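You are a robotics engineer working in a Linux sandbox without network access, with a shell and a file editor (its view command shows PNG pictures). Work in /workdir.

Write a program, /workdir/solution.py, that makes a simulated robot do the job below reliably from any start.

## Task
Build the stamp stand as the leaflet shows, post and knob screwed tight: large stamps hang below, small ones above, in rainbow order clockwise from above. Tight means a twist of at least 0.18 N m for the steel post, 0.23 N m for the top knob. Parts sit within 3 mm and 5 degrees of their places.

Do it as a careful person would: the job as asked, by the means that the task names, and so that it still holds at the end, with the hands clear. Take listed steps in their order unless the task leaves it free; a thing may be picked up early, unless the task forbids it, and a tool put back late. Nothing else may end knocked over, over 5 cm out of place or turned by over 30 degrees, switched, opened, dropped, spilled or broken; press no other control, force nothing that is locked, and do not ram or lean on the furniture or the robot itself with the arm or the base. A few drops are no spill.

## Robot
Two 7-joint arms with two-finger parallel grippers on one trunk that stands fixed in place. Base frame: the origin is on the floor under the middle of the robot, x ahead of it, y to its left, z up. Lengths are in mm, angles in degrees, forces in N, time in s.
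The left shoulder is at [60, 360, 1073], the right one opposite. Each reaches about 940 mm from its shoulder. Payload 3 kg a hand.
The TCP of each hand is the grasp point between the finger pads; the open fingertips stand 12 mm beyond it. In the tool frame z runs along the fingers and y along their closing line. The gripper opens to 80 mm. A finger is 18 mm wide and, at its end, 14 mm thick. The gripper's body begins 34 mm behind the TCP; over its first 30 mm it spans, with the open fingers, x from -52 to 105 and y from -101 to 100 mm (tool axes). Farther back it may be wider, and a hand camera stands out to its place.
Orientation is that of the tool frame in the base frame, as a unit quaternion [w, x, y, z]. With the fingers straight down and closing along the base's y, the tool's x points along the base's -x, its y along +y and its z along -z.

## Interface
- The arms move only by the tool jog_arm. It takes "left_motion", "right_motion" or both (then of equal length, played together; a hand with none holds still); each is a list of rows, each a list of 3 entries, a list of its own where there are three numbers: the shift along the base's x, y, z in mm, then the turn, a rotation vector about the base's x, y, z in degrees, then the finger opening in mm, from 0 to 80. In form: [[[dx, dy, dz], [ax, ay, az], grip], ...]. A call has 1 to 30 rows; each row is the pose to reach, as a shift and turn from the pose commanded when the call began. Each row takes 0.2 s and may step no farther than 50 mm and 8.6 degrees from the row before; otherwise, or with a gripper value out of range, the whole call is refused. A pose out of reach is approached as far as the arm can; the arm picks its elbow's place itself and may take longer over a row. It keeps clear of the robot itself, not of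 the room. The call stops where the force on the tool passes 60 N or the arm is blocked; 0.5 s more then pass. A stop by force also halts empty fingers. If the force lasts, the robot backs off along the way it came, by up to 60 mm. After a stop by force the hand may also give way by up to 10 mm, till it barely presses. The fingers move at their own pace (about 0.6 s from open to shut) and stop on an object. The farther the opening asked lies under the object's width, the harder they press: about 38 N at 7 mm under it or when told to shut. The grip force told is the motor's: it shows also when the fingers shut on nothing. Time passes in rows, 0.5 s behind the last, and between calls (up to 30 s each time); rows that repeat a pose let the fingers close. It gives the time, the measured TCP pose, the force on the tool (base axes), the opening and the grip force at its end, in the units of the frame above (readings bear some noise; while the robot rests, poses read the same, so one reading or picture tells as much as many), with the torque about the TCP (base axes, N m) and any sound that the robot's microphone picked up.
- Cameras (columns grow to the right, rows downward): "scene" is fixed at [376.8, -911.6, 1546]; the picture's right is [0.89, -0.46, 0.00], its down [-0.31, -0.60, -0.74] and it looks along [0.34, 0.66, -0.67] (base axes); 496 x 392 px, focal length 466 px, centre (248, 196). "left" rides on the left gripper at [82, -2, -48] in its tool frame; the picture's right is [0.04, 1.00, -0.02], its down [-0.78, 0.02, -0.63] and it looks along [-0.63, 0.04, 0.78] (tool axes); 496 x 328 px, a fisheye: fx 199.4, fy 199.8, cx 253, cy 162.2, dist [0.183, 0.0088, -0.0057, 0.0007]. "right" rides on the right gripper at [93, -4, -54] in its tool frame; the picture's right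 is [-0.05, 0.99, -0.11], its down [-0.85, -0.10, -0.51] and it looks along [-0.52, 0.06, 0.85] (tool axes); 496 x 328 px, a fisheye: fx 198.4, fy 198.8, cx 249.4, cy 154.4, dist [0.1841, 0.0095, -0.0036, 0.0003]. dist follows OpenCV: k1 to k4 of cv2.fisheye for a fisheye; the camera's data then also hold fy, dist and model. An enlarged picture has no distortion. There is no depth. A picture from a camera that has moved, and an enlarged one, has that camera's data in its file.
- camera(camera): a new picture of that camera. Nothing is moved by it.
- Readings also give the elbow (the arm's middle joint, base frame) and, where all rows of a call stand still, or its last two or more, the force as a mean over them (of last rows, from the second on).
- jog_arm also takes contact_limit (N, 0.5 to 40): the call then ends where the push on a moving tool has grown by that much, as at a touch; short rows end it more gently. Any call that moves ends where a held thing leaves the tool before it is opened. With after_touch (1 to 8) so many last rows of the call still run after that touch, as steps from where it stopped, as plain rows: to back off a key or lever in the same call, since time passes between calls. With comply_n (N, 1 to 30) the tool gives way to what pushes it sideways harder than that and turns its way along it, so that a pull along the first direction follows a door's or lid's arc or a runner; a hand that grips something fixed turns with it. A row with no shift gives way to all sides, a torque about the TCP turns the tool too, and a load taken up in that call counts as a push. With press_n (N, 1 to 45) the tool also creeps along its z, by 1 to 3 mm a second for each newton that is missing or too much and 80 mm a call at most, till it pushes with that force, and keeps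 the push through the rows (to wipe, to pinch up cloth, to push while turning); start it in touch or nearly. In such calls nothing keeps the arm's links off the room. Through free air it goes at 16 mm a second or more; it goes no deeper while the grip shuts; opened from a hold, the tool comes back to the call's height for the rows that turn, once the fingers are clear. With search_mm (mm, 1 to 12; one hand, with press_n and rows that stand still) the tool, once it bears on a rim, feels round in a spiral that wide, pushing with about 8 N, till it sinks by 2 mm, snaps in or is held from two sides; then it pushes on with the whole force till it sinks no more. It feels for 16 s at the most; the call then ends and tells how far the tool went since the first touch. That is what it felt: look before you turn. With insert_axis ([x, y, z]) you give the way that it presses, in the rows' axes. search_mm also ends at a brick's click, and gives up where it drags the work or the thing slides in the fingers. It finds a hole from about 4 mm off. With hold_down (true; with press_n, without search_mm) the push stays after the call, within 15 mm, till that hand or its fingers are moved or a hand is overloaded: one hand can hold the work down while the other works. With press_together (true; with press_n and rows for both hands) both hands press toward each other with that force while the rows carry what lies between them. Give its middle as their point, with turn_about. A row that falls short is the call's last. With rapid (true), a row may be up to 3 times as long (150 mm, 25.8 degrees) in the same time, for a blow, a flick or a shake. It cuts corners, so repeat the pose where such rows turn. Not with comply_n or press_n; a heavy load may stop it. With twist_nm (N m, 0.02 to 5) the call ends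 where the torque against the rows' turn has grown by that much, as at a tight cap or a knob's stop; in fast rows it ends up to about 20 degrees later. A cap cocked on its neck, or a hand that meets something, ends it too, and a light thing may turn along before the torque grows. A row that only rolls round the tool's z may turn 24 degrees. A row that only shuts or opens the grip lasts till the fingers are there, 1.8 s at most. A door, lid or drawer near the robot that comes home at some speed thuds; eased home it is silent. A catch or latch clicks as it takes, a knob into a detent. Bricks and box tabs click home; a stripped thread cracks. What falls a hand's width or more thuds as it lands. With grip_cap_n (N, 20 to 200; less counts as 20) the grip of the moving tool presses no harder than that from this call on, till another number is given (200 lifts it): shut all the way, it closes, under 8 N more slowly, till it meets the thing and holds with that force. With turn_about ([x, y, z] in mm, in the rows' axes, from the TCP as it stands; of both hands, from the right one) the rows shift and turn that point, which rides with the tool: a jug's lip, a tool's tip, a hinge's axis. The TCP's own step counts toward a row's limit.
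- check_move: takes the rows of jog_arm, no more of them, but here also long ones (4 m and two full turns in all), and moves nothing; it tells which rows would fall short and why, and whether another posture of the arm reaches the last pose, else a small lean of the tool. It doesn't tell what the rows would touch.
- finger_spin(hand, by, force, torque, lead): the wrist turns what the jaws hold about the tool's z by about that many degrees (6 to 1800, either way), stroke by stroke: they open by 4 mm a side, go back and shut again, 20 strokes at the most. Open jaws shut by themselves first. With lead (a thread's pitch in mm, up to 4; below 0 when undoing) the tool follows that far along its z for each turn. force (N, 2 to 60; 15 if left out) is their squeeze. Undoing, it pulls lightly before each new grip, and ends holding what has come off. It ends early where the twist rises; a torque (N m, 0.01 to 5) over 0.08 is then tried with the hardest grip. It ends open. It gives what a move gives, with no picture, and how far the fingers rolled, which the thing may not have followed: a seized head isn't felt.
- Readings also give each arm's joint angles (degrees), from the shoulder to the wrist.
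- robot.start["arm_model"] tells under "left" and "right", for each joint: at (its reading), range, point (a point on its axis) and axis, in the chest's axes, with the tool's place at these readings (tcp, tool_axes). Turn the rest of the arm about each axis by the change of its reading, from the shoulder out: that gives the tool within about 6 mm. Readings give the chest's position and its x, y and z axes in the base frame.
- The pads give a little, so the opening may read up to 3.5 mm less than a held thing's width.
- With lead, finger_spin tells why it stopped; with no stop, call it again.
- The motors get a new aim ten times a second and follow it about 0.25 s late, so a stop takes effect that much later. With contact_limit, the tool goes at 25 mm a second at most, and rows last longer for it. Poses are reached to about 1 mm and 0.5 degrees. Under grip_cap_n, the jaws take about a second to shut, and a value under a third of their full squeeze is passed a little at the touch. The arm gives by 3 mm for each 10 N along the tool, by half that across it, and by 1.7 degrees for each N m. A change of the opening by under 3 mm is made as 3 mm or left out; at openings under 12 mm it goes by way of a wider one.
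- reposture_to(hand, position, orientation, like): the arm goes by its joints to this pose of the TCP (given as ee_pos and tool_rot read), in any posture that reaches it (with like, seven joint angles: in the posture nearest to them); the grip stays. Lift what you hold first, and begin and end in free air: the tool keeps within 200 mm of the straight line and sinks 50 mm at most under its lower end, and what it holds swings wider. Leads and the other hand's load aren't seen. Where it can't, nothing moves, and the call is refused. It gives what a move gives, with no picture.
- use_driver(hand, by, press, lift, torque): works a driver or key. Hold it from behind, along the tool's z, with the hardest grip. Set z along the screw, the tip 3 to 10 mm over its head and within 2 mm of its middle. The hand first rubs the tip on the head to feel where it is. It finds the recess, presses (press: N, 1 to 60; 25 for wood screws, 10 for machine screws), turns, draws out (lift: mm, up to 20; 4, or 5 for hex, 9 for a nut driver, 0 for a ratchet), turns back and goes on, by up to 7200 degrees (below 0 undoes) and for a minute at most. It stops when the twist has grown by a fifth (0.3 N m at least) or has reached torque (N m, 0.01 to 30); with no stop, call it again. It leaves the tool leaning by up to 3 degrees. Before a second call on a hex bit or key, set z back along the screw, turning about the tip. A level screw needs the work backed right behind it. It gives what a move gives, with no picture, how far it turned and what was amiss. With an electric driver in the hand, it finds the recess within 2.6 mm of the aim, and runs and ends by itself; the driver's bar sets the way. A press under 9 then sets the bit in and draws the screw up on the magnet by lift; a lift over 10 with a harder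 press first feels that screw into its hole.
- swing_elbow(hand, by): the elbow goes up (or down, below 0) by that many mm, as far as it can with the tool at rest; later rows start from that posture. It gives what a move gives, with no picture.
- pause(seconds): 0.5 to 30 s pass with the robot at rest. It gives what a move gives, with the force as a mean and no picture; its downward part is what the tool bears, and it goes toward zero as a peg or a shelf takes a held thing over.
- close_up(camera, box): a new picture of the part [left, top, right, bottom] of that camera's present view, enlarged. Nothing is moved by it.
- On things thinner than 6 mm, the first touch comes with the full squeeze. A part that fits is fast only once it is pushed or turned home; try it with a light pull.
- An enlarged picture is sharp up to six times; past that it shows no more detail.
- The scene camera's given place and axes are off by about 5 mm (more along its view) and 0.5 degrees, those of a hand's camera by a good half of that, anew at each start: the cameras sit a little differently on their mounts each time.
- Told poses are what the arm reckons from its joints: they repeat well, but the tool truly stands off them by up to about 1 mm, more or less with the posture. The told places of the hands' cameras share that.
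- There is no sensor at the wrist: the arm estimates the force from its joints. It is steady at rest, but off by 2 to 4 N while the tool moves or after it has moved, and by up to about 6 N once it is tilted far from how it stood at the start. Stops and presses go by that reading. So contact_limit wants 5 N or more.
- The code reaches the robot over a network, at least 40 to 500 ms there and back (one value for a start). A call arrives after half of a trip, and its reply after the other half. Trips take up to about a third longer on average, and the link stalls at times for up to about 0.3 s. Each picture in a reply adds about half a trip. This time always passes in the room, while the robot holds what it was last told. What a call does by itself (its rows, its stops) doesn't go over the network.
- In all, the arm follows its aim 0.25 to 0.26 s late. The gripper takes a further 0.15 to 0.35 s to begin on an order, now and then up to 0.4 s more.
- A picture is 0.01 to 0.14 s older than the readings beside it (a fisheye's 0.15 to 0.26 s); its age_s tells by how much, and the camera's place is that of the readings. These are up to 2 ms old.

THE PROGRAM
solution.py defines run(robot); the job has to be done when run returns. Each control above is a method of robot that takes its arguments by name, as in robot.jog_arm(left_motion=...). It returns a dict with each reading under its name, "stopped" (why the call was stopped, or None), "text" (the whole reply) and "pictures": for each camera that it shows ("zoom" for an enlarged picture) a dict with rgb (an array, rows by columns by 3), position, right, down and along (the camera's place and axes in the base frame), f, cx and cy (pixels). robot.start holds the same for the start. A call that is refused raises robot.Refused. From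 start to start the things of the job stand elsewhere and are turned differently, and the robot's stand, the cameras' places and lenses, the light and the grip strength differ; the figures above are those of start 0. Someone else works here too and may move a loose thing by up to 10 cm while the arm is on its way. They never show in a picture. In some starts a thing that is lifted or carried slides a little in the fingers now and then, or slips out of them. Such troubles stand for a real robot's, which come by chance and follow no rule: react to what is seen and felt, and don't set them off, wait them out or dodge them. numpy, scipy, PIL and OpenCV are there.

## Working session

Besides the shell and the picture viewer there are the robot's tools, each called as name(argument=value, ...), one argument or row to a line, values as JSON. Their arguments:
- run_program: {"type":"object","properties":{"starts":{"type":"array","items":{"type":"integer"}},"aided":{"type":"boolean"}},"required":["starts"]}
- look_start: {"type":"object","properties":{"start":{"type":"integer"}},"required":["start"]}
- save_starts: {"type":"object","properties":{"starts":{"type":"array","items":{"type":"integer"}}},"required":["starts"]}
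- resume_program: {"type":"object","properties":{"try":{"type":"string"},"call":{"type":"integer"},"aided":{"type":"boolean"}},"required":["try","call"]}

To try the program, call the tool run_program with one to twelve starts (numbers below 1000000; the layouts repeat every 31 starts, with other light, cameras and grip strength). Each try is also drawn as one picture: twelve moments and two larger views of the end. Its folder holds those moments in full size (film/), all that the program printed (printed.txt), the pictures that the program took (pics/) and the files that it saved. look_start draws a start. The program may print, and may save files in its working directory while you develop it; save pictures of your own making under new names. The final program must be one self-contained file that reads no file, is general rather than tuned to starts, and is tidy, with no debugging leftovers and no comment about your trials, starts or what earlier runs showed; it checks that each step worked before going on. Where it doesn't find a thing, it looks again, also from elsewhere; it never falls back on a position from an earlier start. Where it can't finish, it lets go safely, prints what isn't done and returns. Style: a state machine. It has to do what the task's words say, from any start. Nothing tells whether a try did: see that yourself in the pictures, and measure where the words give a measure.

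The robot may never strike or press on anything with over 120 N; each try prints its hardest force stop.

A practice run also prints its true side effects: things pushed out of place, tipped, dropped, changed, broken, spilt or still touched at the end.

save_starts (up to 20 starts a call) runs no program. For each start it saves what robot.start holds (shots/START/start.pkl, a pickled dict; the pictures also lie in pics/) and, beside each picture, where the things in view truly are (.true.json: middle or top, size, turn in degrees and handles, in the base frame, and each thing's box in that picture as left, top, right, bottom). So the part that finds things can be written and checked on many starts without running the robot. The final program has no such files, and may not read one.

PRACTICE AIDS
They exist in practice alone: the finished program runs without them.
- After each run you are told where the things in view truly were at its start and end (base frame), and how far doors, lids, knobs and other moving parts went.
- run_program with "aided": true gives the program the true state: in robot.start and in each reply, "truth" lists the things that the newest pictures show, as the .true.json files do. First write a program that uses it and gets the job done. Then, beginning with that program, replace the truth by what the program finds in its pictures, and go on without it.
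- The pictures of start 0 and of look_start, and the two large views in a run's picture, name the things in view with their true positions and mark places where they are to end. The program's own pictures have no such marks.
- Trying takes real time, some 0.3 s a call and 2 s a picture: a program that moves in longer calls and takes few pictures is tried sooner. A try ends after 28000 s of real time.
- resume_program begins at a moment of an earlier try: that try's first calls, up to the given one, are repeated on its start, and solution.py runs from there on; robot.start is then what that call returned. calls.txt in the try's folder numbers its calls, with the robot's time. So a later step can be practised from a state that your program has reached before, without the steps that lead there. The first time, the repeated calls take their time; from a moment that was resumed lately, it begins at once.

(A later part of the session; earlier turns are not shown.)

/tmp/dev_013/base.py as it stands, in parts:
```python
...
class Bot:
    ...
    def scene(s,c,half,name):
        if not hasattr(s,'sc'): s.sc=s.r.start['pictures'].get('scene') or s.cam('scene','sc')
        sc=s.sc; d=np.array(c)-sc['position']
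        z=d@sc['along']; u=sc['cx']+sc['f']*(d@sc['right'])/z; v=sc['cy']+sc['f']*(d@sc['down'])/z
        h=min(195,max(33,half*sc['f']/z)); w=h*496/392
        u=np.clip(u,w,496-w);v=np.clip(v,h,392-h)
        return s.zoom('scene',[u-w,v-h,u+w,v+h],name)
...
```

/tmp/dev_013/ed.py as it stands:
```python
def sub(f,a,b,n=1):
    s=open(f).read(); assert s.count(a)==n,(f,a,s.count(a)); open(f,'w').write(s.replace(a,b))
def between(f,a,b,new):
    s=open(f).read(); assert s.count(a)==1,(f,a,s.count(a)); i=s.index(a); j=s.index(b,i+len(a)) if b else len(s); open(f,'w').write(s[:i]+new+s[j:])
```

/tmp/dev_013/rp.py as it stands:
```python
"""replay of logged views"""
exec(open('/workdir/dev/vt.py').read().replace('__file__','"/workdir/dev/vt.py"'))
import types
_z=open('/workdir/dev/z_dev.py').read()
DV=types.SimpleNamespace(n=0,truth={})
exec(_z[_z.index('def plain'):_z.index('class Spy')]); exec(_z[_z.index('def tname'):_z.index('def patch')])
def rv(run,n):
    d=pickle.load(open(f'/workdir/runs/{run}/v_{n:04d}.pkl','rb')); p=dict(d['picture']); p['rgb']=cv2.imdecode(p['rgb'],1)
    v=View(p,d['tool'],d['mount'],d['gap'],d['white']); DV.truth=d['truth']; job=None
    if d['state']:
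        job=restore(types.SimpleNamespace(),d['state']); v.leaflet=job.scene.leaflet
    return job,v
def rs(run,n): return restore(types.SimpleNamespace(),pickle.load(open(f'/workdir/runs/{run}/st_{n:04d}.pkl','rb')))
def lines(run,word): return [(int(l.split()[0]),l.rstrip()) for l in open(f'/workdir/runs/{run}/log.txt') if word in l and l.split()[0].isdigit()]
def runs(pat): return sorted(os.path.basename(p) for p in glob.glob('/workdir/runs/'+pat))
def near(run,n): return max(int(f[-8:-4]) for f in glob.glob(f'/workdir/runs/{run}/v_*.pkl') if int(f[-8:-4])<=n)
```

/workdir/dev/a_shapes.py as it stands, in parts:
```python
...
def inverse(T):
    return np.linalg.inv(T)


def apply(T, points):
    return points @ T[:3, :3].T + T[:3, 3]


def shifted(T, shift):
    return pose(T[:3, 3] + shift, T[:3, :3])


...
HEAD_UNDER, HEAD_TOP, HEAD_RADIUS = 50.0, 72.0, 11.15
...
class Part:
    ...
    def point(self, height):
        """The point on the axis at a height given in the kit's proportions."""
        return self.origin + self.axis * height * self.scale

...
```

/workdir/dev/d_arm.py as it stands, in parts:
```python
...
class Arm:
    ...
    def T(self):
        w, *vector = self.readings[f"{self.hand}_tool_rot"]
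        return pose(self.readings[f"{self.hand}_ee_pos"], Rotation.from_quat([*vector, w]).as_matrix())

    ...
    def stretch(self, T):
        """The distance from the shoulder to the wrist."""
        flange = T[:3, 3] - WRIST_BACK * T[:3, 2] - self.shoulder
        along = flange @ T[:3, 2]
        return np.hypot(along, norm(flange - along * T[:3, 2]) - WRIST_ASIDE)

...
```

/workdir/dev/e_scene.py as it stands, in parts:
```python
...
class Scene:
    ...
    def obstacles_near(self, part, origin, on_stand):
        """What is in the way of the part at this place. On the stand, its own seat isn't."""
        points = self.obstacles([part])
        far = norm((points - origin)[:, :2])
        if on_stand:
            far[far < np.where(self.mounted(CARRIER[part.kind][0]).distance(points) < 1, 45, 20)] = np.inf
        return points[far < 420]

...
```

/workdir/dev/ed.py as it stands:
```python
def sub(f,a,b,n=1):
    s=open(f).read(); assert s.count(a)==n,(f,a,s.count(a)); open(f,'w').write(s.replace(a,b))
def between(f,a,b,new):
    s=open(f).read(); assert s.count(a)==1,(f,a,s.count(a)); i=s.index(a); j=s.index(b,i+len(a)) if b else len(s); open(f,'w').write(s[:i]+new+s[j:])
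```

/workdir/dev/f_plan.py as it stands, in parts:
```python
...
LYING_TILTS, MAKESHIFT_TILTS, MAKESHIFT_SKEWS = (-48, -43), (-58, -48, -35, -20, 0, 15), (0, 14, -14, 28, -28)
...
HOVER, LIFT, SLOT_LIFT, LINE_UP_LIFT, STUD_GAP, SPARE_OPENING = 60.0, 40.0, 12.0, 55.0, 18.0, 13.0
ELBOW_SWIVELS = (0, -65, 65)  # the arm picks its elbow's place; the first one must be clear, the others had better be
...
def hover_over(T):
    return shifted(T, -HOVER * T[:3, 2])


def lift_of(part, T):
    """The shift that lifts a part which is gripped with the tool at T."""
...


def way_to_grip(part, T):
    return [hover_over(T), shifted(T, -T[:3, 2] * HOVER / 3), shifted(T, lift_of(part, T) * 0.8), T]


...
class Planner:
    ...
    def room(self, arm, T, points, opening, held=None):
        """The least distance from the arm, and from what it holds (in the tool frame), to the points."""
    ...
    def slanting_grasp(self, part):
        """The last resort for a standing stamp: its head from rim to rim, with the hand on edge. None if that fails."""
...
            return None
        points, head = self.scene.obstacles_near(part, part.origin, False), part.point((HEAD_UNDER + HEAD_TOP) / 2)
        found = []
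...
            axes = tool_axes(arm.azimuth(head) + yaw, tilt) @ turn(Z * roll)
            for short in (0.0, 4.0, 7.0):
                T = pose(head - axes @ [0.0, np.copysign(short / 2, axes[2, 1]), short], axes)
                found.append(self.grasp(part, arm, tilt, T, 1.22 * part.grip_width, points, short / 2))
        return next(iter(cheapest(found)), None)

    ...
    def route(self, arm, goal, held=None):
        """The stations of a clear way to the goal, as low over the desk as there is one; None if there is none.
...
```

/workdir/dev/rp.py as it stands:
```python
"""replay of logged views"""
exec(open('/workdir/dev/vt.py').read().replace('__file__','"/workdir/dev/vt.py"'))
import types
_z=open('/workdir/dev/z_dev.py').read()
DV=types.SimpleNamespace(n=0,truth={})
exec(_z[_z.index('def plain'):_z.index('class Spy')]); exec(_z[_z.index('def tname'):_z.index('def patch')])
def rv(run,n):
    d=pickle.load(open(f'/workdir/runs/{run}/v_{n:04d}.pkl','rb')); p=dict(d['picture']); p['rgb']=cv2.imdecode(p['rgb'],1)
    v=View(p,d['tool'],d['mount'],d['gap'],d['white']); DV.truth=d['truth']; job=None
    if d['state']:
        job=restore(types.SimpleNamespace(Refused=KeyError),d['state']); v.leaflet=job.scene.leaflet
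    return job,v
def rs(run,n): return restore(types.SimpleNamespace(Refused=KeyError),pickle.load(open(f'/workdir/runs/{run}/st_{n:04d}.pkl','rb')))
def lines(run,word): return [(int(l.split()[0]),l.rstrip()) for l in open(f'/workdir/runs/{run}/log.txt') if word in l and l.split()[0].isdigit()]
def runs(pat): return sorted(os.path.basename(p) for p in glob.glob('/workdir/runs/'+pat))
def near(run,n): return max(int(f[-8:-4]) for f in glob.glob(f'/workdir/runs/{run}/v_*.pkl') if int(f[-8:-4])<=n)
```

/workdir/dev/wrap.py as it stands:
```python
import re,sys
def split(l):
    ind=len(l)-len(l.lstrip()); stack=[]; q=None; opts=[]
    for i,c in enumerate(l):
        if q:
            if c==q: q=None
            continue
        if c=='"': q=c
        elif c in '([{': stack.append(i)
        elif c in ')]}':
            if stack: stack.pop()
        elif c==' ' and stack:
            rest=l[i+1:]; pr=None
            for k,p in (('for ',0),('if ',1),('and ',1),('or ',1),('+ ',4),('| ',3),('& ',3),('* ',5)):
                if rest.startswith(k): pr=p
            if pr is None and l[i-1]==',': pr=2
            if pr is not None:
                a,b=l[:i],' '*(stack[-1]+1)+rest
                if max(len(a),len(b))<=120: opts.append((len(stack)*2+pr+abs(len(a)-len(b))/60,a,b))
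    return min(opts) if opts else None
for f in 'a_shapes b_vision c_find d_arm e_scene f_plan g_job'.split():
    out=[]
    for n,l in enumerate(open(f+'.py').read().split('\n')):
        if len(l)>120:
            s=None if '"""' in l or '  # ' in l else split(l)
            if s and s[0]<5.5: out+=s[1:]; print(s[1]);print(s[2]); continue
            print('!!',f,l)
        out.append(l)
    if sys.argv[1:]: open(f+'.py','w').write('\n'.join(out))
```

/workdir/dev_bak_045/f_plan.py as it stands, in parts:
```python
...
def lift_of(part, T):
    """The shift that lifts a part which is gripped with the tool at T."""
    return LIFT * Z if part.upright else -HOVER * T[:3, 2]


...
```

```bash
cd /workdir/dev; cat > /tmp/e.py <<'E'
from ed import sub
sub('f_plan.py','''    return LIFT * Z if part.upright else -HOVER * T[:3, 2]''','''    return LIFT * Z if part.upright and abs(T[2, 1]) < 0.5 else -HOVER * T[:3, 2]''')
sub('f_plan.py','''        points, head = self.scene.obstacles_near(part, part.origin, False), part.point((HEAD_UNDER + HEAD_TOP) / 2)
        found, rolls = [], (-105, -90, -75, 75, 90, 105) if part.colour and part.upright else ()
        for arm, yaw, tilt, roll in itertools.product(self.arms, range(-40, 41, 2), range(40, 53, 2), rolls):
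''','''        if not (part.colour and part.upright):
            return None
        points, head = self.scene.obstacles_near(part, part.origin, False), part.point((HEAD_UNDER + HEAD_TOP) / 2)
        found = []
        for arm, yaw, tilt, roll in itertools.product(self.arms, range(-40, 41, 2), range(42, 51), SLANTING_ROLLS):
''')
sub('f_plan.py','''HOVER, LIFT, SLOT_LIFT,''','''SLANTING_ROLLS = (-102, -90, -78, 78, 90, 102)
HOVER, LIFT, SLOT_LIFT,''')
E
PYTHONPATH=. python3 /tmp/e.py; cat > /tmp/a.py <<'E'
exec(open('/workdir/dev/rp.py').read())
import time
for n in (282,296):
  job=rs('043_start25',n); sc=job.scene; pl=job.planner; arm=job.arms[1]
  part=[p for p in sc.loose if str(p)=='large purple stamp'][0]; T0=part.T
  for dx in (0,-3,2):
    part.T=shifted(T0,X*dx); t=time.time(); g=pl.slanting_grasp(part)
    pts=sc.obstacles_near(part,part.origin,False)
    print(n,part.origin,'%.1fs'%(time.time()-t), g and (round(g.cost,1),g.tilt,apply(inverse(g.T),part.point(61)),round(arm.stretch(g.T)),np.array([pl.room(arm,T,pts,g.width+13) for T in way_to_grip(part,g.T)]), pl.route(arm,hover_over(g.T)) is not None))
E
python3 /tmp/a.py; ./mk resume=043_start25/st_0282.pkl "FIRST='choose'" STOP_CALL=345 STOP_TIME=3000
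```

```text
282 [ 958.54 -270.79  757.39] 1.5s (np.float64(24.6), 48, array([ 0. , -3.5,  7. ]), 714, array([30.  ,  4.81, 20.31,  4.43]), True)
282 [ 955.54 -270.79  757.39] 1.9s (np.float64(23.4), 47, array([ 0. , -3.5,  7. ]), 713, array([29.48,  5.45, 22.99,  5.41]), True)
282 [ 960.54 -270.79  757.39] 1.3s (np.float64(26.4), 49, array([-0. , -3.5,  7. ]), 714, array([29.04,  3.59, 17.97,  2.65]), True)
296 [ 956.03 -268.8   757.39] 1.8s (np.float64(24.5), 48, array([ 0. , -3.5,  7. ]), 713, array([29.14,  4.3 , 22.21,  4.3 ]), True)
296 [ 953.03 -268.8   757.39] 2.2s (np.float64(24.4), 47, array([-0. , -3.5,  7. ]), 713, array([28.49,  4.32, 24.36,  4.32]), True)
296 [ 958.03 -268.8   757.39] 1.5s (np.float64(26.0), 48, array([-0. , -3.5,  7. ]), 714, array([30.  ,  2.95, 19.47,  2.95]), True)
```

resume_program(
  try="043_start25",
  call=282,
  aided=true,
)

```text
start 25: the program ran to its end; ended at 619 s after 75 calls; force stops 0; side effects: none; picture: runs/046_start25/film.png
truly, at the start (base frame, mm): stamp stand foot middle [663.0, -89.0, 810.0], turned -84.0 degrees; large slotted disc middle [503.0, 133.0, 765.0], turned 157.0 degrees; large red stamp middle [812.0, -359.0, 792.0], turned 9.0 degrees; large orange stamp middle [580.0, -144.0, 792.0], turned -174.0 degrees; large yellow stamp middle [709.0, -252.0, 792.0], turned 78.0 degrees; large green stamp middle [496.0, -42.0, 792.0], turned -73.0 degrees; large blue stamp middle [731.0, -166.0, 792.0], turned -56.0 degrees; large purple stamp middle [955.0, -270.0, 792.0], turned -177.0 degrees; small slotted disc middle [695.0, -465.0, 765.0], turned -108.0 degrees; small red stamp middle [911.0, -351.0, 792.0], turned -123.0 degrees; small orange stamp middle [636.0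, -194.0, 792.0], turned 17.0 degrees; small yellow stamp middle [610.0, -248.0, 792.0], turned -81.0 degrees; small green stamp middle [575.0, -283.0, 792.0], turned 13.0 degrees; small blue stamp middle [713.0, -306.0, 792.0], turned -94.0 degrees; small purple stamp middle [777.0, -265.0, 792.0], turned -161.0 degrees; steel post middle [666.0, 202.0, 822.0], turned -140.0 degrees
truly, at the end (base frame, mm): stamp stand foot middle [675.0, -87.0, 810.0], turned 85.0 degrees; large slotted disc middle [674.0, -87.0, 844.0], turned -64.0 degrees; large red stamp middle [624.0, -55.0, 826.0], turned -71.0 degrees; large orange stamp middle [677.0, -29.0, 826.0], turned 21.0 degrees; large yellow stamp middle [727.0, -60.0, 826.0], turned -122.0 degrees; large green stamp middle [723.0, -119.0, 826.0], turned 109.0 degrees; large blue stamp middle [671.0, -147.0, 826.0], turned -53.0 degrees; large purple stamp middle [621.0, -113.0, 826.0], turned -174.0 degrees; small slotted disc middle [695.0, -465.0, 765.0], turned -108.0 degrees; small red stamp middle [911.0, -351.0, 792.0], turned -123.0 degrees; small orange stamp middle [636.0, -194.0, 792.0], turned 17.0 degrees; small yellow stamp middle [610.0, -248.0, 792.0], turned -81.0 degrees; small green stamp middle [575.0, -283.0, 792.0], turned 13.0 degrees; small blue stamp middle [713.0, -306.0, 792.0], turned -94.0 degrees; small purple stamp middle [777.0, -265.0, 792.0], turned -161.0 degrees; steel post middle [675.0, -87.0, 904.0], turned 168.0 degrees
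```

```bash
cd /workdir/dev; ./mk final; W=190 ./lg 046_start25 282 312 a | head -60
```

```text
 282 0 CHOOSE large yellow stamp right
 282 0 plan turn 0 None cpu 0.0
 282 0 FETCH large purple stamp right
 284 507 . r 9 [914.8,-299.5,858.1] F [1.4,-1.3,2] Mz -0.09 gap 38.7 0.1 q [-150 -73 131 64 108 46 -165] 
 287 511 . r 8 (cl 10) [934.3,-283.5,833.7] F [0.9,-2.5,3.6] Mz 0.12 gap 38.7 0.1 q [-154 -80 131 52 108 44 -159] 
 290 514 . r 5 (cl 10) [949.7,-273.6,818.9] F [0.1,-0.6,1.1] Mz -0.01 gap 38.7 0.1 q [-159 -88 129 38 106 42 -151] 
 291 515 . r 1 [950.4,-273.1,821.1] F [1,-1,5.6] Mz 0.03 gap 28.8 35.2 q [-159 -88 129 38 106 42 -151] 
 292 518 . r 7 [911.7,-297.2,857.9] F [-0.1,-1.3,1.5] Mz -0.01 gap 28.8 35.4 q [-149 -72 130 66 110 46 -165] 
 292 518 DELIVER large purple stamp right
 292 518 SET_DOWN large purple stamp right
 294 522 . r 15 [704.8,-233.7,860.9] F [1.8,-1.9,1.8] Mz 0.11 gap 28.8 35.2 q [-129 -44 129 114 108 60 -202] 
 296 523 hold large purple stamp 0.19 tcp shift [-0.4 -0.1 -0.6] rot [-0. 0.4 0. ] err [ 1.1 -0. 0.8] tilt 1 yaw -153.0
 296 523 way [array([ 704.9,-232.9,860.5]),array([ 704.9,-232.9,820.5])]
 297 526 . r 8 (cl 6) [705.3,-232.2,824] F [1,-1.4,2] Mz 0.12 gap 28.8 34.9 q [-131 -49 131 112 112 61 -205] 
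 298 528 ! r 6 (cl 5) [705,-233,820.9] F [0.4,-1.8,1.9] Mz 0.07 gap 28.8 35.4 q [-132 -49 132 112 111 61 -205] stopped in row 5: force; the 
 299 529 . r 1 [704.6,-232.8,820.9] F [0.8,-2.3,2.9] Mz 0.08 gap 31.7 0.1 q [-132 -49 132 112 111 61 -205] 
 300 530 . r 1 [704.6,-232.8,821] F [0.8,-2.3,2.9] Mz 0.08 gap 39.7 0.0 q [-132 -49 132 112 111 61 -205] 
 301 532 . r 6 [681,-270.4,861.2] F [2.2,-0.6,2.2] Mz -0.06 gap 39.7 0.0 q [-130 -42 126 119 106 64 -206] 
 303 533 stand foot True 0.88 el 0.39 moved [0. 0. 0.] 0.0 err [ 0.5 -0.4 1.7] tilt 0 yaw -95.0
 303 533 CHOOSE large purple stamp right
 303 533 plan turn 180 (large purple stamp,right,22,36,(1.8)) cpu 1.5
 303 533 MOVE_STAND large purple stamp right
 305 540 . r 15 [675.3,-86.6,987.6] F [2.3,-0.9,0] Mz -0.11 gap 36.8 0.1 q [-104 -51 110 92 50 74 -117] 
 307 541 stand large disc True 1.00 el 0.92 moved [ 0.6 0.2 -0.2] 0.1 err [ 1.1 -0.3 0.3] tilt 0 yaw 116.0 dyaw -0.1
 308 544 . r 8 (cl 10) [674.4,-86.3,951.2] F [1.2,0.8,1] Mz 0.04 gap 36.8 0.0 q [-105 -53 112 94 52 70 -118] 
 310 545 stand large disc True 0.94 el 0.88 moved [-0.4 0. 0.3] 0.0 err [ 0.8 -0.2 0.6] tilt 0 yaw 116.0 dyaw -0.0
 311 547 . r 5 (cl 10) [675.4,-86.3,926.6] F [2.2,-0.3,2] Mz 0.05 gap 36.8 0.0 q [-106 -55 114 94 53 69 -119] 
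 312 548 . r 1 [674.2,-86.5,926.6] F [-3.4,-1.5,1.9] Mz 0.08 gap 23.7 35.0 q [-106 -55 114 94 53 68 -119] 
```

```bash
cd /workdir/dev; sed -i 's/1.22 \* part.grip_width/1.25 * part.grip_width/' f_plan.py; ./mk final; python3 lint.py; python3 wrap.py; cd ..; awk 'length>120' solution.py | wc -l; grep -n -i -E "truth|pickle|open\(|DV\.|layout|debug|todo|earlier run|start [0-9]" solution.py; grep -n "#" solution.py | grep -v -- "-----"; grep -n "print(" solution.py; sed -n 1,45p solution.py; python3 -c "import solution; print('imports')"
```

```text
unused def __str__
undefined set()
2582 lines; [(100, 243), (120, 0), (130, 0), (140, 0)]
0
108:# The kit's proportions at scale 1; the scale itself is measured. A part is a stack of convex
109:# pieces round its z axis, each with a material and a profile of (radius, height) points.
970:# Counted from the wrist: toward the elbow, and to the left.
1520:ELBOW_SWIVELS = (0, -65, 65)  # the arm picks its elbow's place; the first one must be clear, the others had better be
1861:# Roll, tilt, height over the part and distance short of it.
1865:SEARCH_GRID = np.array([(x, y, 0.0) for x in (-265, 15) for y in (-560, -300, -40, 220, 460)])  # from the leaflet
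1894:                print(f"Giving up: {self.trouble or 'the work does not get on'}.")
2202:        print(f"Not found: the {[*scene.missing, *scene.doubtful, 'stand'][0]}.")
2534:        print(f"Recovering: {self.trouble}.")
2558:        print(f"Not done: {'; '.join(undone)}." if undone else "The stamp stand is built.")
"""Builds the stamp stand: large disc, post, large stamps, small disc, knob, small stamps.

The parts are found by fitting their outlines to pictures from the hand cameras. Every move is
checked against a model of the arm and of the things on the desk. A state machine goes through
the leaflet's steps and checks each one before it begins the next.

Lengths are in mm, angles in degrees, forces in N. Poses are 4 x 4 matrices in the base frame.
"""
import collections
import contextlib
import copy
import functools
import itertools

import cv2
import numpy as np
from scipy import ndimage, optimize
from scipy.spatial import cKDTree
from scipy.spatial.distance import cdist
from scipy.spatial.transform import Rotation

HANDS = ("left", "right")
RAINBOW = ("red", "orange", "yellow", "green", "blue", "purple")
WARM, GREENISH, COLD = (-50.0, 90.0), (90.0, 185.0), (185.0, 310.0)
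HUE_FAMILY = dict(zip(RAINBOW, (WARM, WARM, WARM, GREENISH, COLD, COLD)))
USUAL_HUE = dict(zip(RAINBOW, (-5.0, 24.0, 50.0, 137.0, 226.0, 264.0)))
X, Y, Z = np.eye(3)


# ---------------------------------------------------------------- geometry

def norm(v):
    return np.sqrt(np.einsum("...i,...i", v, v))


def unit(v):
    return v / np.maximum(norm(v), 1e-9)[..., None]


def wrap(angle, period=360.0):
    return (angle + period / 2) % period - period / 2


def bearing(v):
    return np.degrees(np.arctan2(v[..., 1], v[..., 0]))
imports
```

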